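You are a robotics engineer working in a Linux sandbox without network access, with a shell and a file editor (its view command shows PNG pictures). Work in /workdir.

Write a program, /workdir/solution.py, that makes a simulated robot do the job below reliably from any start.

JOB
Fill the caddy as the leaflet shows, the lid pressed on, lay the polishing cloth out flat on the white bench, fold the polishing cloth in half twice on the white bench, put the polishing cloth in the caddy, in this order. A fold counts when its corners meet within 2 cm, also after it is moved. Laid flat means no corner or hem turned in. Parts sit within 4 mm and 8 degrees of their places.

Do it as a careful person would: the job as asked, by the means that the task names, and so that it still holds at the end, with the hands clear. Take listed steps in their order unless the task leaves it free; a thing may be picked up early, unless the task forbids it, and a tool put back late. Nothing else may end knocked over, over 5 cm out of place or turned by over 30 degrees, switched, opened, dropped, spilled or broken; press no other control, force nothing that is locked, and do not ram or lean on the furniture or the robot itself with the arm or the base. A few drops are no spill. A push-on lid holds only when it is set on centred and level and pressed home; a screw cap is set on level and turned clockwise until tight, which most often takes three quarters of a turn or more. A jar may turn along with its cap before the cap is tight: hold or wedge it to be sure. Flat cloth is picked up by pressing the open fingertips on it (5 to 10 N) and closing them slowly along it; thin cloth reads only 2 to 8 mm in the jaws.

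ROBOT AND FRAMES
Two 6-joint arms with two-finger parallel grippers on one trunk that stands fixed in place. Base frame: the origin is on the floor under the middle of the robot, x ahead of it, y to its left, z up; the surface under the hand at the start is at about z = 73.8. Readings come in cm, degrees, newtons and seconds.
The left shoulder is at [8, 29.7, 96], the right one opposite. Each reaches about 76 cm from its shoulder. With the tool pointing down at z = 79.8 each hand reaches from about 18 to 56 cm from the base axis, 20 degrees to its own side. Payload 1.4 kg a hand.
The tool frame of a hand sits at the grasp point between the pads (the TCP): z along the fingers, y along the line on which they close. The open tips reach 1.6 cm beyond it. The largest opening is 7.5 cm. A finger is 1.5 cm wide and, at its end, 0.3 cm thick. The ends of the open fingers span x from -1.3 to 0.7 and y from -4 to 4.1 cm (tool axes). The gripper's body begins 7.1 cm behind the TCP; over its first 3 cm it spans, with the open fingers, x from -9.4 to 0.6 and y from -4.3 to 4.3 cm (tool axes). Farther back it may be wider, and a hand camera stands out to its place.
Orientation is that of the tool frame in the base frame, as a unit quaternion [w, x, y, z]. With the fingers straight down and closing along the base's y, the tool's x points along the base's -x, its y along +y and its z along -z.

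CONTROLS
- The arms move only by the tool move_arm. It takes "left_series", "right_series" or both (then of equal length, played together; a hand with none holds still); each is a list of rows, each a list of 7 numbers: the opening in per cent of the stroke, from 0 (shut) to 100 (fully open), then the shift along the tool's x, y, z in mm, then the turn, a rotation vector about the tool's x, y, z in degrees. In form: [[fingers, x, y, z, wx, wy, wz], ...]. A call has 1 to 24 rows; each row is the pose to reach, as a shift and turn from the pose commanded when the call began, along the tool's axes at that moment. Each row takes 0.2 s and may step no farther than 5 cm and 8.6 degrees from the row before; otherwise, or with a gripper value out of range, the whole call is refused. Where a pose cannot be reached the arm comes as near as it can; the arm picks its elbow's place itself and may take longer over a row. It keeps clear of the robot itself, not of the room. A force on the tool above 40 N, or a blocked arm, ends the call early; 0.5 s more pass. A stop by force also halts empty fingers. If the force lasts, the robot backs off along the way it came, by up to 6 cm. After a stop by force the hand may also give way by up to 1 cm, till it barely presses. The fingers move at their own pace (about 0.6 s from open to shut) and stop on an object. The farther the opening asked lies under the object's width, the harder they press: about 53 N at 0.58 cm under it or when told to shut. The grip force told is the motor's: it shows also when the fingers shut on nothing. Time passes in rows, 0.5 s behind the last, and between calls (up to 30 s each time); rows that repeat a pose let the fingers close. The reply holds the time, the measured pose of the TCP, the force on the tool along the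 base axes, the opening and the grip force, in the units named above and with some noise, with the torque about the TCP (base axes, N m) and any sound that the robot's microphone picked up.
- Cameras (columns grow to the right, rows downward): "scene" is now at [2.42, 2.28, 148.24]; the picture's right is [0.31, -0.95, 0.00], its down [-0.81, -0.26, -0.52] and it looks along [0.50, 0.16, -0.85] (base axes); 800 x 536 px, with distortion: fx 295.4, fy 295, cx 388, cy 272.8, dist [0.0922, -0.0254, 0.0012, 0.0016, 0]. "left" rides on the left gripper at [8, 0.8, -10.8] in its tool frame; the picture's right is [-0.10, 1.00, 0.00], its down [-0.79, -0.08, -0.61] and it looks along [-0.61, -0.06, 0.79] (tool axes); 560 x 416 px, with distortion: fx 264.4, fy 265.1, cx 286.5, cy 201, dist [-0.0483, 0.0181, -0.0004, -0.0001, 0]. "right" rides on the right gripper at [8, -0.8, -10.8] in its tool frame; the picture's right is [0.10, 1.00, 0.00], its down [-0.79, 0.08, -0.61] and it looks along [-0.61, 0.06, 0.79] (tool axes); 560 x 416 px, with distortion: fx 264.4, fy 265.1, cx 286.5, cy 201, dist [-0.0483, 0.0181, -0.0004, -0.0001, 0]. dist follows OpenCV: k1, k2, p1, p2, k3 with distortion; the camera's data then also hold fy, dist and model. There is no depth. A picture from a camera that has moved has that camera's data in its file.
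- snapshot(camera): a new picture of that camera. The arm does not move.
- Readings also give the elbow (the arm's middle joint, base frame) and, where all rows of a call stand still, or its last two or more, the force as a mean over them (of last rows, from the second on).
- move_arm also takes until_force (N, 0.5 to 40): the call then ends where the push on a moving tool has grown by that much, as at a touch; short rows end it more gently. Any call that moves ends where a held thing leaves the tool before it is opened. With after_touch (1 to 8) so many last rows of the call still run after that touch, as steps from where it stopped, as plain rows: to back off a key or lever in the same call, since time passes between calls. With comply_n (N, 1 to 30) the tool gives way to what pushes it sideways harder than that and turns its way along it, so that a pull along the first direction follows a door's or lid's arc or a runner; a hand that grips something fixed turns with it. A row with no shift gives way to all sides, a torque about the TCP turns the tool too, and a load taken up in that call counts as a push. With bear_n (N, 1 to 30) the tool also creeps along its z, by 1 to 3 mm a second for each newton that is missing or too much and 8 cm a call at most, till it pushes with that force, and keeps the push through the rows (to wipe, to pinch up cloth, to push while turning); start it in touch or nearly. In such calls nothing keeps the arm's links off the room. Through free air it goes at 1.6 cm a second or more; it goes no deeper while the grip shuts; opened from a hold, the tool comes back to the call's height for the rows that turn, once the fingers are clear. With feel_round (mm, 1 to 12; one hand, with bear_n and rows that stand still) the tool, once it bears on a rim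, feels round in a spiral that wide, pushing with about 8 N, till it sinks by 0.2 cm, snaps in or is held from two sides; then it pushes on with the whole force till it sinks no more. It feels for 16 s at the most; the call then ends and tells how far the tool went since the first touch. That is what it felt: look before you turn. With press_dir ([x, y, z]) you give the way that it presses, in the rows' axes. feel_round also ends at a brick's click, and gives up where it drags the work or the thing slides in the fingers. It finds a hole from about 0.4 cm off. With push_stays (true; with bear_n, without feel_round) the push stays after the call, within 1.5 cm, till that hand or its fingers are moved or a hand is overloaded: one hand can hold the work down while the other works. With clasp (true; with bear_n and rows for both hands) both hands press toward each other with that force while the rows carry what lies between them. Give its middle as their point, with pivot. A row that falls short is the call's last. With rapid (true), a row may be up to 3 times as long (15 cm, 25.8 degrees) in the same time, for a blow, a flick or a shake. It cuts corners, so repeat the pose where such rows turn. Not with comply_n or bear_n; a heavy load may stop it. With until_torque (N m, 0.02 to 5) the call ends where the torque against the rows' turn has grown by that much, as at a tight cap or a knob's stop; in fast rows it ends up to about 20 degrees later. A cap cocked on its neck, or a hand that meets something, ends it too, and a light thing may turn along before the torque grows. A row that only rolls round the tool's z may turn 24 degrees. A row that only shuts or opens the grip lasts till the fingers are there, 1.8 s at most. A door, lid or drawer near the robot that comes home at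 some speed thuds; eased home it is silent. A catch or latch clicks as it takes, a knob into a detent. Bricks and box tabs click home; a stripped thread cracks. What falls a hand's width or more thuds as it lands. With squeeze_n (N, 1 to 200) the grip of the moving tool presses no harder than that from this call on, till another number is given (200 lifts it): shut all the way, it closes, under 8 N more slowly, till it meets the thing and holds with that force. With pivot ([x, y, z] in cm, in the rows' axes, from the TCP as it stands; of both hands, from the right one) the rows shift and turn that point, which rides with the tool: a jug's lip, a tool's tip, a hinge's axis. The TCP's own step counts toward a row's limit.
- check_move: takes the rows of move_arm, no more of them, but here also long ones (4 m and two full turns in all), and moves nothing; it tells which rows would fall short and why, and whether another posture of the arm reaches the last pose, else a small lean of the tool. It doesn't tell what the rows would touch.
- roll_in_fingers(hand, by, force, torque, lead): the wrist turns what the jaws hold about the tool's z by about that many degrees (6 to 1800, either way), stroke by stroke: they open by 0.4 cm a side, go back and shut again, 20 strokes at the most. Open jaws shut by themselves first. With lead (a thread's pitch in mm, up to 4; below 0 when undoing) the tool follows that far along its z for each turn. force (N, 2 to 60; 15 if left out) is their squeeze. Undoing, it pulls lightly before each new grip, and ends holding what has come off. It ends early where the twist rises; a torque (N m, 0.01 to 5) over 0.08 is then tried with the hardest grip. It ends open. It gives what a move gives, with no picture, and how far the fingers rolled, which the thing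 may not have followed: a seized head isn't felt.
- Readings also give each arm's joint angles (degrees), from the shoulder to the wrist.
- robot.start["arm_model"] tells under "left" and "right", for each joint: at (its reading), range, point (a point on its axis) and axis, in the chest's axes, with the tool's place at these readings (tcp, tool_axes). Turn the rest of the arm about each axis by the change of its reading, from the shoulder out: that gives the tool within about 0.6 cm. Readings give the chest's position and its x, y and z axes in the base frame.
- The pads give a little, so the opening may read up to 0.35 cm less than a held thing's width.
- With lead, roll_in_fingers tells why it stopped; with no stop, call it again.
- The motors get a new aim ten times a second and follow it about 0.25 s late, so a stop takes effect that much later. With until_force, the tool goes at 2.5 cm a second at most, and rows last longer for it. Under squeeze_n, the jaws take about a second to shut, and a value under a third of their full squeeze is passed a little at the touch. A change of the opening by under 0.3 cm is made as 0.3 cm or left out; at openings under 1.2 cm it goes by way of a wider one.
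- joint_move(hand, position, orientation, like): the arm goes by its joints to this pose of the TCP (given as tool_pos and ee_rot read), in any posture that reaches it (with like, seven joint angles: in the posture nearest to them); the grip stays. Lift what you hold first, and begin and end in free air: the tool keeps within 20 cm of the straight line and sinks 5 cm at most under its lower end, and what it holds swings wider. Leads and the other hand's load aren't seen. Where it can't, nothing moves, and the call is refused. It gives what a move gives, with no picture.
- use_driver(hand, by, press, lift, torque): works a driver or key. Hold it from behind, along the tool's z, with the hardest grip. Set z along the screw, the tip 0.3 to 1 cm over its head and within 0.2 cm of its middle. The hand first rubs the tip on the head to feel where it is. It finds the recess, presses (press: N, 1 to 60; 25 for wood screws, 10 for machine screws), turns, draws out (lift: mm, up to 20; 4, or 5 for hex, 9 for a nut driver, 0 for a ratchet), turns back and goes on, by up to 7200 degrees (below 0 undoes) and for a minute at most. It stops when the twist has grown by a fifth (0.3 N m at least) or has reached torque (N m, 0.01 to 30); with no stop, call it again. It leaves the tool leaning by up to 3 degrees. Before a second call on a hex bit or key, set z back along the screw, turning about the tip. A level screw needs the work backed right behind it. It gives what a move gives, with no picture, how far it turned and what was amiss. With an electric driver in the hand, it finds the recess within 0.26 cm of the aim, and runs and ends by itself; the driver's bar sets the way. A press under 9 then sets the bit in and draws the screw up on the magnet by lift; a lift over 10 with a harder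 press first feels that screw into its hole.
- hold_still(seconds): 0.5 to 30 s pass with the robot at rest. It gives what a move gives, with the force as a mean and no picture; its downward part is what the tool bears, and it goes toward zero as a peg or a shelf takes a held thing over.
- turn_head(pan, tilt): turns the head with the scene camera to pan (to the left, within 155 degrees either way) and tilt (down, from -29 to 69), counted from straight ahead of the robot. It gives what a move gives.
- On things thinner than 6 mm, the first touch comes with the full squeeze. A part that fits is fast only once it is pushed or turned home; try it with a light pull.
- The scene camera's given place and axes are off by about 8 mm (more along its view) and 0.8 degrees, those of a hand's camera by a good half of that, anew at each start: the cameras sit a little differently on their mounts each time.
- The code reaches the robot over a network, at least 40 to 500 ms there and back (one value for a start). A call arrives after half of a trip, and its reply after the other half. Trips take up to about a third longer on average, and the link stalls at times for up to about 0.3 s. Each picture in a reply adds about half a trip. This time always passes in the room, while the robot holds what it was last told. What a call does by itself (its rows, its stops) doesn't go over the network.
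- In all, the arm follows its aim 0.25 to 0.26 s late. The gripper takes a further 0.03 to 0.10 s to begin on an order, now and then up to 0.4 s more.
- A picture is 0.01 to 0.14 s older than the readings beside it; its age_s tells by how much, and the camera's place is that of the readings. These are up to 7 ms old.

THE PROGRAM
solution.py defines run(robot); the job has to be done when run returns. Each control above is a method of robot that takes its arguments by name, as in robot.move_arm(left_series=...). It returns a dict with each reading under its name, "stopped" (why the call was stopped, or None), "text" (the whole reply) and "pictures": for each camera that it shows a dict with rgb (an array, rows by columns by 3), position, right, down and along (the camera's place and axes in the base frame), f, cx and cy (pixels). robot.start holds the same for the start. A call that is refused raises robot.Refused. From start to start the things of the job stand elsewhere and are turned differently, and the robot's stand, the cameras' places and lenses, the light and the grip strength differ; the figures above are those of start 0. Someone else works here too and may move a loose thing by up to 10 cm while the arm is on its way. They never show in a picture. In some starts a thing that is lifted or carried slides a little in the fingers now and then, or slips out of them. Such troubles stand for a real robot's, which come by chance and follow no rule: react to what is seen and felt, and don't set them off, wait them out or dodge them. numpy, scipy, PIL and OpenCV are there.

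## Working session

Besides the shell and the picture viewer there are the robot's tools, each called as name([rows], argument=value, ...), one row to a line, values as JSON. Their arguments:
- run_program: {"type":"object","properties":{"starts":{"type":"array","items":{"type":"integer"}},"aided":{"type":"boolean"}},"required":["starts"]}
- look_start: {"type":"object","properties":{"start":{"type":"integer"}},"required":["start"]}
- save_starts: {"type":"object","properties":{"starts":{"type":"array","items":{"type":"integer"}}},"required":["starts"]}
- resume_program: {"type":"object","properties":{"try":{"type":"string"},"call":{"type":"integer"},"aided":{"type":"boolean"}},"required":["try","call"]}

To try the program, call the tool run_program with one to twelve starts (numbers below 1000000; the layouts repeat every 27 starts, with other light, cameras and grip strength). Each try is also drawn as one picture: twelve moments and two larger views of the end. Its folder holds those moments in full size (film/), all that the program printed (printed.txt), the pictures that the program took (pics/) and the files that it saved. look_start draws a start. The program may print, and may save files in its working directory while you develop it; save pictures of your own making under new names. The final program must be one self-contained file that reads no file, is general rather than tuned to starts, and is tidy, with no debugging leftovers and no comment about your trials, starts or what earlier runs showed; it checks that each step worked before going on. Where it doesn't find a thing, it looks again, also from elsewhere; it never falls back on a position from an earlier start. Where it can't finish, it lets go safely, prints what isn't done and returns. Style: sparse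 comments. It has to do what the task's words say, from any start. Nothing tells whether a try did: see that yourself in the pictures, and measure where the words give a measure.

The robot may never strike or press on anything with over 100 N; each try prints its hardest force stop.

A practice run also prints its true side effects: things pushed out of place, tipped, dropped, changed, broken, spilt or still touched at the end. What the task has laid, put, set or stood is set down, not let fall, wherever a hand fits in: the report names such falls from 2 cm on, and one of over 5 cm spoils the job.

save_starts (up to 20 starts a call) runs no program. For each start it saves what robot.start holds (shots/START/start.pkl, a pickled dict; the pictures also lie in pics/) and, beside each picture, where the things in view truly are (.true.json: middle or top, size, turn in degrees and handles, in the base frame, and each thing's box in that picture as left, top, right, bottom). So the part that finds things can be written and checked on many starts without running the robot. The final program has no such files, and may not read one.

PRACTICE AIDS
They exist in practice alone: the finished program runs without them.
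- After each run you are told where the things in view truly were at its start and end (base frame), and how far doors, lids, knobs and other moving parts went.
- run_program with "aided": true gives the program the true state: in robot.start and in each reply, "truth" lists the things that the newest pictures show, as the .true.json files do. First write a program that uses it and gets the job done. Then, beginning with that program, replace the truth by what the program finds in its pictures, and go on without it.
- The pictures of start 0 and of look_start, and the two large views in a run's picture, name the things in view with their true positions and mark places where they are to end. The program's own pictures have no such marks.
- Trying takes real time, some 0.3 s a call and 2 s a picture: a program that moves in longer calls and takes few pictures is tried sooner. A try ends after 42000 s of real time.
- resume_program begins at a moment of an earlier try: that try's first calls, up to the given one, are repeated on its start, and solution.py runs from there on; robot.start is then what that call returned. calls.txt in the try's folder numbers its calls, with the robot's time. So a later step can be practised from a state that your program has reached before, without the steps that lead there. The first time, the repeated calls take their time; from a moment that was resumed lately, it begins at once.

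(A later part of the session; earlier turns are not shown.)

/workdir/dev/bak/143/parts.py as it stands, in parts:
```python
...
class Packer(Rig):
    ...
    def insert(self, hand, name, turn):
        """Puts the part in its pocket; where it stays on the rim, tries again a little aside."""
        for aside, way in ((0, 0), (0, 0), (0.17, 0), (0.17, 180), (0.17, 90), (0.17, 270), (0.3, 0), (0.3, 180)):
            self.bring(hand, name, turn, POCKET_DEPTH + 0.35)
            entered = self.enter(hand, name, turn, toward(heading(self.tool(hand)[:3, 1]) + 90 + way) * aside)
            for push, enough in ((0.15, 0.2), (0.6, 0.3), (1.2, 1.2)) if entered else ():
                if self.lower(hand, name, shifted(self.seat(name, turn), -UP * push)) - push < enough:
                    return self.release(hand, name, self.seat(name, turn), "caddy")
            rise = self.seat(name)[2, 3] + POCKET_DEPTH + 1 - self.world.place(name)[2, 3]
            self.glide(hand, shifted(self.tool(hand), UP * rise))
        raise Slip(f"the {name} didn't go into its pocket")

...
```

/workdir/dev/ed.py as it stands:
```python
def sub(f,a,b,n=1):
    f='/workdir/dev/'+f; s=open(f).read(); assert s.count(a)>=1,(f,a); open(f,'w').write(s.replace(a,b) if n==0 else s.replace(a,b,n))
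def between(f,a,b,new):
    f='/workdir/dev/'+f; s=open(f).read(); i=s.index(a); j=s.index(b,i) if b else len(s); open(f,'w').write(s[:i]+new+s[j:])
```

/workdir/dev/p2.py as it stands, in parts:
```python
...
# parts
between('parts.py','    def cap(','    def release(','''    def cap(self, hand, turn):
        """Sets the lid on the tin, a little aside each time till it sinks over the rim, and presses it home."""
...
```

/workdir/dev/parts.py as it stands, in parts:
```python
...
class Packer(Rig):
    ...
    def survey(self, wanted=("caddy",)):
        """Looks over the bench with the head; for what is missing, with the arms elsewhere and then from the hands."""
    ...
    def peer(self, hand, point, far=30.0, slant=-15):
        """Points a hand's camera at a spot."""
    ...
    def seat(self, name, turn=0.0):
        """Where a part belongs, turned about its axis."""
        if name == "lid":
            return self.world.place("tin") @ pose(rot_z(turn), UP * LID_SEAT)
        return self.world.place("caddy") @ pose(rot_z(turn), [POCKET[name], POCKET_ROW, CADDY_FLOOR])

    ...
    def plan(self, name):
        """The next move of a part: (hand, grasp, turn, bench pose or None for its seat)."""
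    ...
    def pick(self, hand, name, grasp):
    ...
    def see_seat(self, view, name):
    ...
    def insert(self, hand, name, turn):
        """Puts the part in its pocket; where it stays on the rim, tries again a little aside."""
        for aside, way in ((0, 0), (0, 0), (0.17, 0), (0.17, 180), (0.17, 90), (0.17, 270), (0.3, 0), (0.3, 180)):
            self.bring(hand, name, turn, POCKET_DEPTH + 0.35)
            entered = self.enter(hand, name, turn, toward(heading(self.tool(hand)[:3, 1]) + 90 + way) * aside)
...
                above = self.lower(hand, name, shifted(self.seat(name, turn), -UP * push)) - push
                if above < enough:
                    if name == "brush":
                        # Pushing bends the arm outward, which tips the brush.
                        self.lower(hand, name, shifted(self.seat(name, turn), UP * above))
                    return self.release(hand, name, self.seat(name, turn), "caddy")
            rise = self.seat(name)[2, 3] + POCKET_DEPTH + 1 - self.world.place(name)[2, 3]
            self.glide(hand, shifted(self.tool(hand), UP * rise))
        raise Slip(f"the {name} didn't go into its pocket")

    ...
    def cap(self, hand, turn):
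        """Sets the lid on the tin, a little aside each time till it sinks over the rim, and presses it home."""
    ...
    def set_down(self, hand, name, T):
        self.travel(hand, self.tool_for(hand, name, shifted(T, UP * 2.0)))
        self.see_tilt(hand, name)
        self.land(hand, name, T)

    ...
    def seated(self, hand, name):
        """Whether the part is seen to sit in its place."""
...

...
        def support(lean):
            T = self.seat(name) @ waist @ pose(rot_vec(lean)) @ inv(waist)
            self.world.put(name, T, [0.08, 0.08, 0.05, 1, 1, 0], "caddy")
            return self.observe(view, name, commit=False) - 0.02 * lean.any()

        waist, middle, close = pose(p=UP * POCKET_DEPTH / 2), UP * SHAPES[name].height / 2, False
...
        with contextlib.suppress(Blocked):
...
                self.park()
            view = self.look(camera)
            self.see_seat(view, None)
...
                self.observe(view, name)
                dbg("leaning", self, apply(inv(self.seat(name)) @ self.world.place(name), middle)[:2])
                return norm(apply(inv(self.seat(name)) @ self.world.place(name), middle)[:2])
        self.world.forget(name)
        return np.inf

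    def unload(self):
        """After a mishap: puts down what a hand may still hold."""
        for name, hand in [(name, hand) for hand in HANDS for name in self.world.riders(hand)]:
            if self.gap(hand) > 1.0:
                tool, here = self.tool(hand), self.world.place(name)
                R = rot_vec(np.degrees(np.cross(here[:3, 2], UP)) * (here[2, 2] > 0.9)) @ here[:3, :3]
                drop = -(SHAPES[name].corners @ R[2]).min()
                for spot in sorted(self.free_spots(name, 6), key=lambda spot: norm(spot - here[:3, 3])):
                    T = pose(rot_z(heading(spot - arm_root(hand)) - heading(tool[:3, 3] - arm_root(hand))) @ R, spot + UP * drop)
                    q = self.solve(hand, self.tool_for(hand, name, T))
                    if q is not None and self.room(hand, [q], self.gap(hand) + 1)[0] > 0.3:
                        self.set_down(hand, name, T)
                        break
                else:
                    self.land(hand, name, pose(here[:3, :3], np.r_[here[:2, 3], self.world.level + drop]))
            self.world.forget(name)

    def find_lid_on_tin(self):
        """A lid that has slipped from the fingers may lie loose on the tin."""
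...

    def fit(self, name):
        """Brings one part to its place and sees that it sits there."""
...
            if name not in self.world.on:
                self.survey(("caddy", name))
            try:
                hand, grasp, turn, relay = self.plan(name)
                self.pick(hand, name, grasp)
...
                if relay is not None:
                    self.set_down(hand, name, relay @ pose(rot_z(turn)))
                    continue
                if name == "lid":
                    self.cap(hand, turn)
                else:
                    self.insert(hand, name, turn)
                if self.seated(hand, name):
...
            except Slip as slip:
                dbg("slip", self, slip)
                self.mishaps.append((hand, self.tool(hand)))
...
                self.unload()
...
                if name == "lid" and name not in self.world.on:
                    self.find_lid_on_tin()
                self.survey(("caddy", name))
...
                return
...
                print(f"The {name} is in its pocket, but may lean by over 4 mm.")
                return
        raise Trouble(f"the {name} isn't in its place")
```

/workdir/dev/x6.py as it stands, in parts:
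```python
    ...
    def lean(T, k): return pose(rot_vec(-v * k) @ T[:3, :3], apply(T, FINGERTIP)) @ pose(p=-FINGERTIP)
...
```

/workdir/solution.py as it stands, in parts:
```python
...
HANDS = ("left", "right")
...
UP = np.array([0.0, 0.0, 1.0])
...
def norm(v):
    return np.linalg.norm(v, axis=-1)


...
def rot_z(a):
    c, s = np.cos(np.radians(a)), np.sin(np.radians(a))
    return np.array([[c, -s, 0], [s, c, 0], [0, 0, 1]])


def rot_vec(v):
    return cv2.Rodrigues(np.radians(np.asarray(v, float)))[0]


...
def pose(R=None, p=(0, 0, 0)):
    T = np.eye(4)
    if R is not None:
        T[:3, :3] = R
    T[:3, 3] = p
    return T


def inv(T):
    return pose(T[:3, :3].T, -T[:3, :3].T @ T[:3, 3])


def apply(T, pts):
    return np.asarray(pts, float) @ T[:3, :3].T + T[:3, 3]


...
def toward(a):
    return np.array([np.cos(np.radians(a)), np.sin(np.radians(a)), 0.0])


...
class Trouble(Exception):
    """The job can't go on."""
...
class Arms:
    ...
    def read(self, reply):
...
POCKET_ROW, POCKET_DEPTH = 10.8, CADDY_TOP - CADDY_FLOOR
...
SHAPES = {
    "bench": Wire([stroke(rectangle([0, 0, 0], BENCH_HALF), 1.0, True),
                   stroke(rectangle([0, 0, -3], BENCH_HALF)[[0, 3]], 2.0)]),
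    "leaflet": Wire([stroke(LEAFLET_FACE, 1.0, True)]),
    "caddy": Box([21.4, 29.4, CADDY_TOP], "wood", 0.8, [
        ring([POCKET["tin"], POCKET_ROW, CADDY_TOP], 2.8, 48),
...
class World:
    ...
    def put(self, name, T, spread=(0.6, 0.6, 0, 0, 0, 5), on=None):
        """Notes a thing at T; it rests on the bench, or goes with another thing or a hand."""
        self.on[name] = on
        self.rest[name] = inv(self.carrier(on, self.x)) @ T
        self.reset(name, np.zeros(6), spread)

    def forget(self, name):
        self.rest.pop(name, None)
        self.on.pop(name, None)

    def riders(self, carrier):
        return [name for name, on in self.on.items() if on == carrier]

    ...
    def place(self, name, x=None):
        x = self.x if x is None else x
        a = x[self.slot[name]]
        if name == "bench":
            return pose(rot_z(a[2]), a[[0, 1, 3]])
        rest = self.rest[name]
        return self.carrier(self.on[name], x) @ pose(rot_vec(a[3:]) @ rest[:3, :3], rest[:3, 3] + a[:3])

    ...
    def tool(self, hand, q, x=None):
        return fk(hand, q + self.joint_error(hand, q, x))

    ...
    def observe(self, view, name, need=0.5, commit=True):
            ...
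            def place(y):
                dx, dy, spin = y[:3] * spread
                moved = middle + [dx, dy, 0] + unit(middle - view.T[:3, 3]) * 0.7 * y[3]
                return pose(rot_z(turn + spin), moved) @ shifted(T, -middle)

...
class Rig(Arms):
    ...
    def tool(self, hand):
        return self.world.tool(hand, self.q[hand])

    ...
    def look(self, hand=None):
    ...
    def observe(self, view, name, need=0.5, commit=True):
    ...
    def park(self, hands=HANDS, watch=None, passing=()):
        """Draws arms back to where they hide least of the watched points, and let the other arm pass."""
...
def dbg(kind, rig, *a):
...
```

```bash
cd /workdir/dev; grep -n "def leans" -A22 parts.py | head -5; python - <<'E'
from ed import *
s=open('parts.py').read()
a=s.index('    def leans(self, hand, name):');b=s.index('    def unload(self):')
s=s[:a]+'''    def off_axis(self, hand, name):
        """How far a slim part's middle leans off its pocket's axis, seen from above. Forgets the part if it isn't there."""
        def support(lean):
            T = self.seat(name) @ waist @ pose(rot_vec(lean)) @ inv(waist)
            self.world.put(name, T, [0.08, 0.08, 0.05, 1, 1, 0], "caddy")
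            return self.observe(view, name, commit=False) - 0.02 * lean.any()

        waist, middle, close = pose(p=UP * POCKET_DEPTH / 2), UP * SHAPES[name].height / 2, False
        self.world.put(name, self.seat(name), on="caddy")
        with contextlib.suppress(Blocked):
            close = any(self.peer(hand, apply(self.seat(name), middle), far, 5) for far in (26, 34, 44))
        for camera in [hand] * close + [None]:
            if not camera:
                self.park()
            view = self.look(camera)
            self.see_seat(view, None)
            if support(max([np.zeros(3)] + [6.5 * toward(way) for way in range(0, 360, 45)], key=support)) > 0.52:
                self.observe(view, name)
                dbg("leaning", self, apply(inv(self.seat(name)) @ self.world.place(name), middle)[:2])
                return norm(apply(inv(self.seat(name)) @ self.world.place(name), middle)[:2])
        self.world.forget(name)
        return np.inf

'''+s[b:]
a=s.index('    def fit(self, name):')
s=s[:a]+'''    def fit(self, name):
        """Brings one part to its place and sees that it sits there."""
        self.mishaps, hand, off = [], HANDS[0], np.inf
        for attempt in range(12):
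            if name not in self.world.on:
                self.survey(("caddy", name))
            try:
                hand, grasp, turn, relay = self.plan(name)
                self.pick(hand, name, grasp)
                off = np.inf
                if relay is not None:
                    self.set_down(hand, name, relay @ pose(rot_z(turn)))
                    continue
                if name == "lid":
                    self.cap(hand, turn)
                else:
                    self.insert(hand, name, turn)
                if self.seated(hand, name):
                    off = self.off_axis(hand, name) if name == "brush" else 0.0
            except Slip as slip:
                dbg("slip", self, slip)
                self.mishaps.append((hand, self.tool(hand)))
                in_pocket = np.isfinite(off) and not self.world.riders(hand)
                self.unload()
                off = self.off_axis(hand, name) if in_pocket else np.inf
                if name == "lid" and name not in self.world.on:
                    self.find_lid_on_tin()
                self.survey(("caddy", name))
            if off < 0.33:
                return
            if np.isfinite(off) and attempt > 6:
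                print(f"The {name} is in its pocket, but may lean by over 4 mm.")
                return
        raise Trouble(f"the {name} isn't in its place")
'''
open('parts.py','w').write(s)
sub('parts.py','(0.6, 0.3), (1.2, 1.2)) if entered','(0.6, 0.3), (1.2, 0.8 if name == "brush" else 1.2)) if entered')
E
diff bak/143/parts.py parts.py | grep -c '^[<>]'; diff bak/143/cloth.py cloth.py
python build.py job brushtest && cat >> ../solution.py <<'E'
    raise RuntimeError("partial practice build")
E
tail -3 ../solution.py
```

```text
484:    def leans(self, hand, name):
485-        """Whether a slim part has stayed leaning on its pocket's rim, which shows best from above."""
486-        def support(lean):
487-            T = self.seat(name) @ waist @ pose(rot_vec(lean)) @ inv(waist)
488-            self.world.put(name, T, [0.08, 0.08, 0.05, 1, 1, 0], "caddy")
49
100a101,104
>     def overhang(self, points):
>         """How far points reach past the bench's near edge."""
>         return -BENCH_HALF[0] - apply(inv(self.bench), points)[:, 0].min()
> 
103,104c107
<         inside = apply(inv(self.bench), points)[:, 0].min() + BENCH_HALF[0]
<         return (max(0, 4.5 - self.distance(points + UP, ["cloth"]).min()) / 1.5) ** 2 + max(0, 2.5 - inside) ** 2
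---
>         return (max(0, 4.5 - self.distance(points + UP, ["cloth"]).min()) / 1.5) ** 2 + max(0, 2.5 + self.overhang(points)) ** 2
271c274,276
<             cost = self.crowding(strip.reshape(-1, 3)) + max(0, 2 - self.distance(strip[0] - way * drag + UP, ["cloth"]).min())
---
>             start = strip[0] - way * drag
>             cost = self.crowding(strip.reshape(-1, 3)) + max(0, 2 - self.distance(start + UP, ["cloth"]).min())
>             cost += max(0, self.overhang(start)) * (len(hands) == 1)
331c336,338
<         self.park([hand for hand in hold if hand not in hands])
---
>         for hand in set(hold) - set(hands):
>             self.jaws(hand, 4.0)
>             self.park([hand])
3434 lines
    print(' '.join(_D.notes)[-400:], 'real %.0fs' % (_time.time() - t))
    _pickle.dump(_D.replies, open('replies.pkl', 'wb'))
    raise RuntimeError("partial practice build")
```

run_program(starts=[183,182,209,198,252,148], aided=true)

```text
start 183: the program crashed; ended at 194 s after 126 calls; force stops 0; side effects: none; picture: runs/146_start183/film.png
truly, at the start (base frame, cm): caddy middle [48.9, -29.8, 75.4], turned 85.0 degrees; beeswax tin middle [57.4, 13.4, 76.1], turned -168.0 degrees; round wax brush middle [56.5, -3.1, 79.4], turned -52.0 degrees; small oil flask middle [39.2, 1.6, 78.0], turned 110.0 degrees; cork block middle [48.6, -1.1, 76.3], turned -41.0 degrees; tin lid middle [36.3, 15.2, 74.4], turned 3.0 degrees; polishing cloth middle [41.7, 32.4, 76.2], its own corners [[44.0, 28.5, 74.0], [51.4, 32.6, 75.7], [41.0, 37.0, 75.3], [31.4, 27.8, 74.0]], 19% lying open; white bench top [59.1, 3.0, 73.9], turned -87.0 degrees; caddy top [52.8, -30.2, 74.5], turned 85.0 degrees; brush stand middle [52.9, -10.3, 75.1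], turned -87.0 degrees
truly, at the end (base frame, cm): caddy middle [48.9, -29.8, 75.4], turned 85.0 degrees; beeswax tin middle [37.4, -35.9, 76.7], turned 147.0 degrees; round wax brush middle [37.8, -30.8, 80.0], turned -87.0 degrees; small oil flask middle [39.2, 1.6, 78.0], turned 110.0 degrees; cork block middle [45.2, 3.1, 76.3], turned -43.0 degrees; tin lid middle [37.4, -35.9, 78.6], turned -62.0 degrees; polishing cloth middle [41.7, 32.4, 76.2], its own corners [[44.0, 28.5, 74.0], [51.4, 32.6, 75.7], [41.0, 37.0, 75.3], [31.4, 27.8, 74.0]], 19% lying open; white bench top [59.1, 3.0, 73.9], turned -87.0 degrees; caddy top [52.9, -30.2, 74.5], turned 85.0 degrees
tin@40 lid@71 LEAN seen 0.54 true tilt 7 LEAN seen 0.07 true tilt 0 brush@124 flask@124 cork@124 MEET [12.6 11.3] all 20.6 xy 20.6 real 212s
Traceback (most recent call last):
  File "solution.py", line 3435, in run
    raise RuntimeError("partial practice build")
RuntimeError: partial practice build

start 182: the program crashed; ended at 271 s after 163 calls; force stops 0; side effects: none; picture: runs/146_start182/film.png
truly, at the start (base frame, cm): caddy middle [54.7, -29.8, 75.8], turned -99.0 degrees; beeswax tin middle [55.5, 11.2, 76.5], turned 168.0 degrees; round wax brush middle [65.0, -6.9, 79.8], turned -145.0 degrees; small oil flask middle [67.5, 3.7, 78.4], turned -41.0 degrees; cork block middle [44.9, -8.5, 76.7], turned 156.0 degrees; tin lid middle [49.4, 1.6, 74.8], turned 81.0 degrees; polishing cloth middle [46.5, 22.4, 76.4], its own corners [[51.8, 20.7, 74.3], [56.8, 24.5, 77.0], [46.6, 27.8, 77.2], [34.5, 20.6, 74.3]], 21% lying open; white bench top [63.6, 0.8, 74.3], turned -89.0 degrees; caddy top [50.8, -29.2, 74.8], turned -99.0 degrees; brush stand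 middle [56.9, -12.3, 75.5], turned -89.0 degrees
truly, at the end (base frame, cm): caddy middle [55.0, -29.7, 75.8], turned -99.0 degrees; beeswax tin middle [66.8, -24.3, 77.1], turned 130.0 degrees; round wax brush middle [66.0, -29.3, 80.4], turned -161.0 degrees; small oil flask middle [67.5, 3.7, 78.4], turned -41.0 degrees; cork block middle [44.9, -8.5, 76.7], turned 156.0 degrees; tin lid middle [66.8, -24.3, 78.9], turned 43.0 degrees; polishing cloth middle [46.5, 22.4, 76.4], its own corners [[51.8, 20.7, 74.3], [56.8, 24.5, 77.0], [46.6, 27.8, 77.2], [34.5, 20.6, 74.3]], 21% lying open; white bench top [63.6, 0.8, 74.3], turned -89.0 degrees; caddy top [51.1, -29.1, 74.8], turned -99.0 degrees
tin@42 lid@80 LEAN seen 0.47 true tilt 7 126:the brush wasn't where it had been seen LEAN seen 0.47 true tilt 7 LEAN seen 0.04 true tilt 0 brush@162 flask@162 cork@162 MEET [ 6.8 14.4] all 22.8 xy 22.6 real 275s
Traceback (most recent call last):
  File "solution.py", line 3435, in run
    raise RuntimeError("partial practice build")
RuntimeError: partial practice build

start 209: the program crashed; ended at 155 s after 115 calls; force stops 0; side effects: none; picture: runs/146_start209/film.png
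truly, at the start (base frame, cm): caddy middle [54.7, -29.8, 75.1], turned -99.0 degrees; beeswax tin middle [55.5, 11.2, 75.8], turned 168.0 degrees; round wax brush middle [65.0, -6.9, 79.1], turned -145.0 degrees; small oil flask middle [67.5, 3.7, 77.8], turned -41.0 degrees; cork block middle [44.9, -8.5, 76.0], turned 156.0 degrees; tin lid middle [49.4, 1.6, 74.2], turned 81.0 degrees; polishing cloth middle [46.5, 22.4, 75.8], its own corners [[51.8, 20.7, 73.7], [56.8, 24.5, 76.3], [46.6, 27.8, 76.6], [34.5, 20.6, 73.7]], 21% lying open; white bench top [63.6, 0.8, 73.6], turned -89.0 degrees; caddy top [50.8, -29.2, 74.2], turned -99.0 degrees; brush stand middle [56.9, -12.3, 74.8], turned -89.0 degrees
truly, at the end (base frame, cm): caddy middle [55.1, -29.7, 75.1], turned -99.0 degrees; beeswax tin middle [67.0, -24.3, 76.4], turned 131.0 degrees; round wax brush middle [66.6, -29.5, 79.8], turned -162.0 degrees; small oil flask middle [67.5, 3.7, 77.8], turned -41.0 degrees; cork block middle [44.9, -8.5, 76.0], turned 156.0 degrees; tin lid middle [67.0, -24.3, 78.3], turned 43.0 degrees; polishing cloth middle [46.5, 22.4, 75.8], its own corners [[51.8, 20.7, 73.7], [56.8, 24.5, 76.3], [46.6, 27.8, 76.6], [34.5, 20.6, 73.7]], 21% lying open; white bench top [63.6, 0.8, 73.6], turned -89.0 degrees; caddy top [51.1, -29.1, 74.2], turned -99.0 degrees
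tin@51 lid@85 LEAN seen 0.09 true tilt 7 brush@114 flask@114 cork@114 MEET [ 6.8 14.4] all 22.8 xy 22.6 real 175s
Traceback (most recent call last):
  File "solution.py", line 3435, in run
    raise RuntimeError("partial practice build")
RuntimeError: partial practice build

start 198: the program crashed; ended at 207 s after 112 calls; force stops 0; side effects: none; picture: runs/146_start198/film.png
truly, at the start (base frame, cm): caddy middle [50.2, -45.2, 74.9], turned -102.0 degrees; beeswax tin middle [47.3, -7.4, 75.6], turned 157.0 degrees; round wax brush middle [47.3, -15.4, 78.9], turned -65.0 degrees; small oil flask middle [56.3, -12.9, 77.5], turned -119.0 degrees; cork block middle [34.8, -8.0, 75.8], turned -176.0 degrees; tin lid middle [68.1, -8.0, 73.9], turned -56.0 degrees; polishing cloth middle [46.3, 16.8, 75.4], its own corners [[48.3, 12.4, 73.5], [53.8, 18.0, 74.3], [46.2, 22.1, 75.0], [32.5, 16.7, 73.5]], 24% lying open; white bench top [63.6, -11.7, 73.4], turned -99.0 degrees; caddy top [46.2, -44.3, 74.0], turned -102.0 degrees; brush stand middle [54.8, -23.5, 74.6], turned -99.0 degrees
truly, at the end (base frame, cm): caddy middle [50.2, -45.2, 74.9], turned -102.0 degrees; beeswax tin middle [62.4, -40.4, 76.2], turned 86.0 degrees; round wax brush middle [61.1, -45.5, 79.5], turned -95.0 degrees; small oil flask middle [56.3, -12.9, 77.5], turned -119.0 degrees; cork block middle [34.8, -8.0, 75.8], turned -176.0 degrees; tin lid middle [62.4, -40.4, 78.1], turned -68.0 degrees; polishing cloth middle [46.3, 16.8, 75.4], its own corners [[48.3, 12.4, 73.5], [53.8, 18.0, 74.3], [46.2, 22.1, 75.0], [32.5, 16.7, 73.5]], 24% lying open; white bench top [63.6, -11.7, 73.4], turned -99.0 degrees; caddy top [46.3, -44.4, 74.0],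 turned -102.0 degrees
tin@37 lid@59 LEAN seen 0.48 true tilt 7 LEAN seen 0.05 true tilt 0 brush@110 flask@110 cork@110 MEET [ 7.9 14.8] all 21.4 xy 21.3 real 204s
Traceback (most recent call last):
  File "solution.py", line 3435, in run
    raise RuntimeError("partial practice build")
RuntimeError: partial practice build

start 252: the program crashed; ended at 170 s after 117 calls; force stops 0; side effects: none; picture: runs/146_start252/film.png
truly, at the start (base frame, cm): caddy middle [50.2, -45.2, 74.7], turned -102.0 degrees; beeswax tin middle [47.3, -7.4, 75.4], turned 157.0 degrees; round wax brush middle [47.3, -15.4, 78.7], turned -65.0 degrees; small oil flask middle [56.3, -12.9, 77.4], turned -119.0 degrees; cork block middle [34.8, -8.0, 75.6], turned -176.0 degrees; tin lid middle [68.1, -8.0, 73.8], turned -56.0 degrees; polishing cloth middle [46.3, 16.8, 75.2], its own corners [[48.3, 12.4, 73.3], [53.8, 18.0, 74.1], [46.2, 22.1, 74.9], [32.5, 16.7, 73.3]], 24% lying open; white bench top [63.6, -11.7, 73.2], turned -99.0 degrees; caddy top [46.2, -44.3, 73.8], turned -102.0 degrees; brush stand middle [54.8, -23.5, 74.4], turned -99.0 degrees
truly, at the end (base frame, cm): caddy middle [50.3, -45.1, 74.7], turned -102.0 degrees; beeswax tin middle [62.4, -40.4, 76.0], turned 85.0 degrees; round wax brush middle [61.3, -45.4, 79.3], turned -96.0 degrees; small oil flask middle [56.3, -12.9, 77.4], turned -119.0 degrees; cork block middle [34.8, -8.0, 75.6], turned -176.0 degrees; tin lid middle [62.4, -40.4, 77.9], turned -68.0 degrees; polishing cloth middle [46.3, 16.8, 75.2], its own corners [[48.3, 12.4, 73.3], [53.8, 18.0, 74.1], [46.2, 22.1, 74.9], [32.5, 16.7, 73.3]], 24% lying open; white bench top [63.6, -11.7, 73.2], turned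 -99.0 degrees; caddy top [46.3, -44.3, 73.8], turned -102.0 degrees
tin@36 lid@58 LEAN seen 0.55 true tilt 7 LEAN seen 0.04 true tilt 0 brush@115 flask@115 cork@115 MEET [ 7.9 14.8] all 21.4 xy 21.3 real 180s
Traceback (most recent call last):
  File "solution.py", line 3435, in run
    raise RuntimeError("partial practice build")
RuntimeError: partial practice build

start 148: the program crashed; ended at 181 s after 138 calls; force stops 0; side effects: none; picture: runs/146_start148/film.png
truly, at the start (base frame, cm): caddy middle [46.6, -20.2, 74.8], turned -76.0 degrees; beeswax tin middle [49.7, 26.5, 75.5], turned -121.0 degrees; round wax brush middle [31.2, -4.3, 78.8], turned 30.0 degrees; small oil flask middle [47.0, 7.0, 77.5], turned -4.0 degrees; cork block middle [35.0, 3.6, 75.7], turned 107.0 degrees; tin lid middle [38.8, 22.8, 73.9], turned -49.0 degrees; polishing cloth middle [34.1, 40.9, 75.3], its own corners [[38.1, 38.1, 73.4], [41.9, 45.0, 75.5], [31.1, 41.5, 78.7], [23.0, 36.2, 73.4]], 21% lying open; white bench top [56.2, 13.3, 73.4], turned -80.0 degrees; caddy top [42.7, -21.1, 73.9], turned -76.0 degrees; brush stand middle [51.7, -0.7, 74.5], turned -80.0 degrees
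truly, at the end (base frame, cm): caddy middle [46.6, -20.2, 74.8], turned -76.0 degrees; beeswax tin middle [55.4, -10.7, 76.1], turned -154.0 degrees; round wax brush middle [56.5, -15.7, 79.4], turned -6.0 degrees; small oil flask middle [47.0, 7.0, 77.5], turned -4.0 degrees; cork block middle [35.0, 3.6, 75.7], turned 107.0 degrees; tin lid middle [55.4, -10.7, 78.0], turned -85.0 degrees; polishing cloth middle [34.1, 40.9, 75.3], its own corners [[38.1, 38.1, 73.4], [41.9, 45.0, 75.5], [31.1, 41.5, 78.7], [23.0, 36.2, 73.4]], 21% lying open; white bench top [56.2, 13.3, 73.4], turned -80.0 degrees; caddy top [42.7, -21.1, 73.9], turned -76.0 degrees
tin@70 lid@106 LEAN seen 0.02 true tilt 0 brush@136 flask@136 cork@136 MEET [ 8.2 11. ] all 21.0 xy 20.8 real 198s
Traceback (most recent call last):
  File "solution.py", line 3435, in run
    raise RuntimeError("partial practice build")
RuntimeError: partial practice build
```

```bash
cd /workdir/dev; python build.py final; python lint.py; grep -n "dbg(" ../solution.py | head; grep -n "PATIENCE\|OVERTIME\|spent" ../solution.py; wc -l ../solution.py
```

```text
3208 lines
unused globals []
unused methods []
stored never read []
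self attrs undefined ['aside', 'bank', 'bite', 'end', 'low', 'short', 'start', 'tilt']
unused local edges {'eye'}
long lines 0 144
2441:PATIENCE, OVERTIME = 9000, 1500
2502:        if self.state["clock"] > PATIENCE + OVERTIME:
3097:        """Grows with the time spent."""
3098:        spent = self.state["clock"] / PATIENCE
3099:        return 0.4 * spent ** 2 if spent < 1 else np.inf
3208 ../solution.py
```

```bash
cd /workdir/dev; ls bak/143; for f in parts cloth job hands; do diff bak/143/$f.py $f.py; done; cat t128.py
```

```text
body.py
cloth.py
find.py
hands.py
job.py
kin.py
outline.py
parts.py
rig.py
shapes.py
solution.py
view.py
world.py
143c143
<     def peer(self, hand, point, far=30.0):
---
>     def peer(self, hand, point, far=30.0, slant=-15):
153c153
<                     cost.append(abs(tilt + 15) + 0.4 * abs(turn))
---
>                     cost.append(abs(tilt - slant) + 0.4 * abs(turn))
392,393c392,397
<             for push, enough in ((0.15, 0.2), (0.6, 0.3), (1.2, 1.2)) if entered else ():
<                 if self.lower(hand, name, shifted(self.seat(name, turn), -UP * push)) - push < enough:
---
>             for push, enough in ((0.15, 0.2), (0.6, 0.3), (1.2, 0.8 if name == "brush" else 1.2)) if entered else ():
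>                 above = self.lower(hand, name, shifted(self.seat(name, turn), -UP * push)) - push
>                 if above < enough:
>                     if name == "brush":
>                         # Pushing bends the arm outward, which tips the brush.
>                         self.lower(hand, name, shifted(self.seat(name, turn), UP * above))
479a484,506
>     def off_axis(self, hand, name):
>         """How far a slim part's middle leans off its pocket's axis, seen from above. Forgets the part if it isn't there."""
>         def support(lean):
>             T = self.seat(name) @ waist @ pose(rot_vec(lean)) @ inv(waist)
>             self.world.put(name, T, [0.08, 0.08, 0.05, 1, 1, 0], "caddy")
>             return self.observe(view, name, commit=False) - 0.02 * lean.any()
> 
>         waist, middle, close = pose(p=UP * POCKET_DEPTH / 2), UP * SHAPES[name].height / 2, False
>         self.world.put(name, self.seat(name), on="caddy")
>         with contextlib.suppress(Blocked):
>             close = any(self.peer(hand, apply(self.seat(name), middle), far, 5) for far in (26, 34, 44))
>         for camera in [hand] * close + [None]:
>             if not camera:
>                 self.park()
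>             view = self.look(camera)
>             self.see_seat(view, None)
>             if support(max([np.zeros(3)] + [6.5 * toward(way) for way in range(0, 360, 45)], key=support)) > 0.52:
>                 self.observe(view, name)
>                 dbg("leaning", self, apply(inv(self.seat(name)) @ self.world.place(name), middle)[:2])
>                 return norm(apply(inv(self.seat(name)) @ self.world.place(name), middle)[:2])
>         self.world.forget(name)
>         return np.inf
> 
508,509c535,536
<         self.mishaps, hand = [], HANDS[0]
<         for _ in range(12):
---
>         self.mishaps, hand, off = [], HANDS[0], np.inf
>         for attempt in range(12):
514a542
>                 off = np.inf
523c551
<                     return
---
>                     off = self.off_axis(hand, name) if name == "brush" else 0.0
526a555
>                 in_pocket = np.isfinite(off) and not self.world.riders(hand)
527a557
>                 off = self.off_axis(hand, name) if in_pocket else np.inf
530a561,565
>             if off < 0.33:
>                 return
>             if np.isfinite(off) and attempt > 6:
>                 print(f"The {name} is in its pocket, but may lean by over 4 mm.")
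>                 return
100a101,104
>     def overhang(self, points):
>         """How far points reach past the bench's near edge."""
>         return -BENCH_HALF[0] - apply(inv(self.bench), points)[:, 0].min()
> 
103,104c107
<         inside = apply(inv(self.bench), points)[:, 0].min() + BENCH_HALF[0]
<         return (max(0, 4.5 - self.distance(points + UP, ["cloth"]).min()) / 1.5) ** 2 + max(0, 2.5 - inside) ** 2
---
>         return (max(0, 4.5 - self.distance(points + UP, ["cloth"]).min()) / 1.5) ** 2 + max(0, 2.5 + self.overhang(points)) ** 2
271c274,276
<             cost = self.crowding(strip.reshape(-1, 3)) + max(0, 2 - self.distance(strip[0] - way * drag + UP, ["cloth"]).min())
---
>             start = strip[0] - way * drag
>             cost = self.crowding(strip.reshape(-1, 3)) + max(0, 2 - self.distance(start + UP, ["cloth"]).min())
>             cost += max(0, self.overhang(start)) * (len(hands) == 1)
331c336,338
<         self.park([hand for hand in hold if hand not in hands])
---
>         for hand in set(hold) - set(hands):
>             self.jaws(hand, 4.0)
>             self.park([hand])
import numpy as np
from scipy.spatial.distance import pdist
D={298:([57.6,-25.3,84],[[46.3,-31.4],[46.6,-26.2],[47.2,-21.8],[47.5,-16.4]],[[53.7,-20.6,75.8],[53.6,-20.0,75.1],[53.7,-20.0,74.9],[53.5,-21.0,74.9]]),
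299:([26.6,-52.6,68],[[13.9,-55.1],[15.8,-50.5],[17.4,-46.3],[19.4,-41.2]],[[33.3,-64.0,75.1],[33.2,-63.3,75.9],[32.7,-63.4,74.7],[33.3,-63.8,74.9]]),
300:([38.9,-30.2,-96],[[50.3,-24.1],[49.8,-29.2],[49.5,-33.6],[49.1,-39.2]],[[41.8,-36.9,76.5],[41.6,-37.2,76.3],[40.7,-37.6,75.7],[41.3,-37.5,75.7]]),
301:([43.0,-33.7,-100],[[54.8,-28.6],[54.0,-33.6],[53.2,-38.2],[52.2,-43.4]],[[43.6,-41.6,74.7],[43.5,-41.5,73.9],[44.3,-40.5,75.3],[43.3,-41.1,75.8]]),
302:([41.3,-33.6,82],[[29.7,-39.1],[30.4,-33.9],[31.1,-29.5],[31.7,-24.2]],[[51.8,-42.2,76.4],[52.1,-42.5,76.2],[51.5,-42.3,76.0],[51.9,-41.8,75.8]]),
303:([42.1,-34.1,-96],[[53.5,-27.9],[53.1,-33.1],[52.7,-37.7],[52.1,-43.1]],[[42.7,-41.7,76.2],[42.1,-42.7,75.0],[41.7,-42.6,74.5],[42.0,-42.2,74.5]]),
304:([52.5,-18.3,-95],[[63.9,-12.3],[63.4,-17.4],[63.0,-21.9],[62.4,-27.3]],[[40.7,-23.4,75.3],[41.7,-24.0,76.7],[40.3,-23.4,75.8],[40.7,-22.9,75.2]]),
305:([43.3,-35.8,95],[[33.1,-43.9],[33.1,-39.1],[32.2,-34.3],[31.9,-29.1]],[[54.4,-42.9,74.3],[55.1,-42.1,74.8],[54.9,-43.1,74.8],[54.4,-42.6,74.5]]),
306:([50.1,-45.2,-102],[[62.3,-40.3],[61.2,-45.4],[60.2,-49.9],[59.0,-55.1]],[[38.8,-48.7,76.6],[38.5,-49.4,76.1],[39.0,-49.1,75.6],[39.3,-49.5,75.6]]),
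307:([35.4,-41.9,-95],[[46.7,-35.8],[46.5,-40.9],[46.0,-45.4],[45.4,-50.8]],[[37.5,-49.4,75.3],[38.0,-49.9,75.8],[38.3,-48.8,76.6],[37.5,-49.5,75.2]]),
308:([40.9,-38.5,-95],[[52.1,-32.3],[51.7,-37.5],[51.5,-41.9],[51.1,-47.2]],[[43.6,-45.3,75.9],[43.2,-46.1,75.1],[43.0,-46.0,75.0],[43.2,-46.0,74.8]])}
np.set_printoptions(precision=2,suppress=True)
for s,(c,P,C) in D.items():
    def off(a):
        a=np.radians(a);R=np.array([[np.cos(a),-np.sin(a)],[np.sin(a),np.cos(a)]])
        return np.linalg.norm((np.array(P)-c[:2])@R-np.c_[[-7.2,-2,2.5,7.91],[10.8]*4],axis=1)
    a=min(np.linspace(c[2]-.5,c[2]+.5,11),key=lambda a:(off(a)[[0,2,3]]**2).sum())
    C=np.array(C);print(s,off(a),'xy %.2f 3d %.2f'%(pdist(C[:,:2]).max(),pdist(C).max()),'01 02 03 12 13 23',pdist(C))
```

```bash
cd /workdir/dev; grep -n "PATIENCE\|OVERTIME\|spent" ../solution.py; sed -n 2436,2520p ../solution.py
```

```text
2441:PATIENCE, OVERTIME = 9000, 1500
2502:        if self.state["clock"] > PATIENCE + OVERTIME:
3097:        """Grows with the time spent."""
3098:        spent = self.state["clock"] / PATIENCE
3099:        return 0.4 * spent ** 2 if spent < 1 else np.inf

# ---------------------------------------------------------------- laying out and folding

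TURNED_IN = 1.4
MEET = 1.8
PATIENCE, OVERTIME = 9000, 1500
HANG = {1: 46.0, 2: 37.0}
Pinch = namedtuple("Pinch", "aside short low bank bite force half lift thick")
TIP = Pinch(aside=1.0, short=1.5, low=1.4, bank=0, bite=2.9, force=5, half=1.1, lift=0.6, thick=9)
HEM = Pinch(aside=3.3, short=1.0, low=1.9, bank=BANK, bite=3.0, force=6.5, half=1.4, lift=0.5, thick=0.55)
SINGLE = Sweep(start=11.8, end=2.8, aside=2.8, bite=1.8, bank=36, short=1.35, low=2.1, thickness=0.1, dislike=(0.8, 0, 2.5))
RAISED = SINGLE._replace(start=9.5, dislike=(0.3, 0, 0.7))
DOUBLE = Sweep(start=11.5, end=3.2, aside=3.2, bite=2.1, bank=42, short=2.0, low=2.3, thickness=0.245, dislike=(0.3, 0, 1.8), width=FOLDED)
STACK = DOUBLE._replace(end=2.5, aside=0.0, bite=2.5, bank=45, short=4.7, low=3.0, thickness=0.425, dislike=(3, 0, 1.8), pointed=True)
SKEW = 1.5
ARC = ((16, 8), (10.5, 7.7), (5.5, 5), (1.8, 1.7), (0, 0))
SWING = ((90, 1.6), (75, 1.8), (60, 1.8), (45, 1.8), (30, 1.7), (15, 1.2), (0, 0))
RAISE = ((-0.5, 0, 45), (1, 6, 25), (5, 15, 0), (5, 26, 0))
TRAIL = ((18, 26, 0), (18.7, 16, 0), (11.5, 12, 10), (4, 5.5, 30), (0, 0, 45))


class Misfold(Trouble):
    """The cloth has to be laid out and folded anew."""


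def first_fold(grip, corner, mate, tow, skew=0.0):
    """Up and back, which tows the far hem into reach, and then over onto that hem.

    A slight skew leaves the lower layer the length that it needs to go round the second crease."""
    lift = [grip.holding(corner, *step) for step in ((1.2, 5, 22), (10.4 - tow, 14, 15))]
    mate = mate.swung(skew, mate.at(CLOTH_SIDE / 2, CLOTH_SIDE / 2))
    return lift + [grip.holding(mate, back, rise, 3) for back, rise in ARC]


def second_fold(grip, corner, mate):
    """The loose corners go low round the middle of the loose hems, so that the first crease is never bent on edge."""
    far = grip.aside > FOLDED / 2
    mate = mate.shifted(mate.along * (-0.4 if far else 0.3) + mate.inward * 0.4)
    pivot, way_round = mate.at(FOLDED * far, FOLDED), mate.spin * (-1 if far else 1)
    lifted = grip.holding(corner, 0.3, 0.6, grip.bank)
    swing = [grip.holding(mate.swung(way_round * angle, pivot), 0.3 * rise, rise, 40) for angle, rise in SWING]
    return [lifted, moved((lifted + swing[0]) / 2, UP * 2.5)] + swing


def stowing(grip, corner, place):
    """The folded cloth is hung up by its four corners and trailed into the tray."""
    return [grip.holding(corner, *step) for step in RAISE] + [grip.holding(place, *step) for step in TRAIL]


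class Folder(Pincher):
    def __init__(self, robot):
        super().__init__(robot)
        self.released, self.sides, self.fumbled, self.stale, self.onward = [], [], [], 0, UP
        self.site, self.things, self.untidy, self.dice = None, np.zeros(0), np.inf, np.random.default_rng(0)

    # Seeing

    def overview(self):
        view = self.look()
        for name in ("caddy", "stand"):
            if name not in self.world.on or self.observe(view, name, 0.6) < 0.35:
                self.track(view, name)
        return view

    def see_cloth(self, stowed=False):
        """The cloth's outline on the bench or in the tray, from the head."""
        if self.state["clock"] > PATIENCE + OVERTIME:
            raise Trouble("the cloth wasn't folded in a fair time")
        zone = self.bench @ pose(p=[-12, 0, CADDY_FLOOR + 0.7 if stowed else 0.1])
        watch = (self.world.place("caddy") @ pose(p=TRAY_MIDDLE), (12, 12)) if stowed else (zone @ pose(p=[0, 16, 0]), (22, 30))
        self.park(watch=plane_grid(*watch, 4).reshape(-1, 3))
        pan, tilt = self.state["head pan, tilt"]
        for turn in (0, 15, -15):
            if turn:
                self.read(self.robot.turn_head(pan=pan + turn, tilt=tilt))
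            view = self.overview()
            outline = Outline(view, zone, (27, 49), view.clear)
            if outline.area > 30:
                self.heap = heap_points(view, self.bench, True)
                return outline
        raise Trouble("the cloth wasn't found")

    def close_look(self, hand, point):
        view = self.look(hand)
        for name in ("caddy", "stand"):
```

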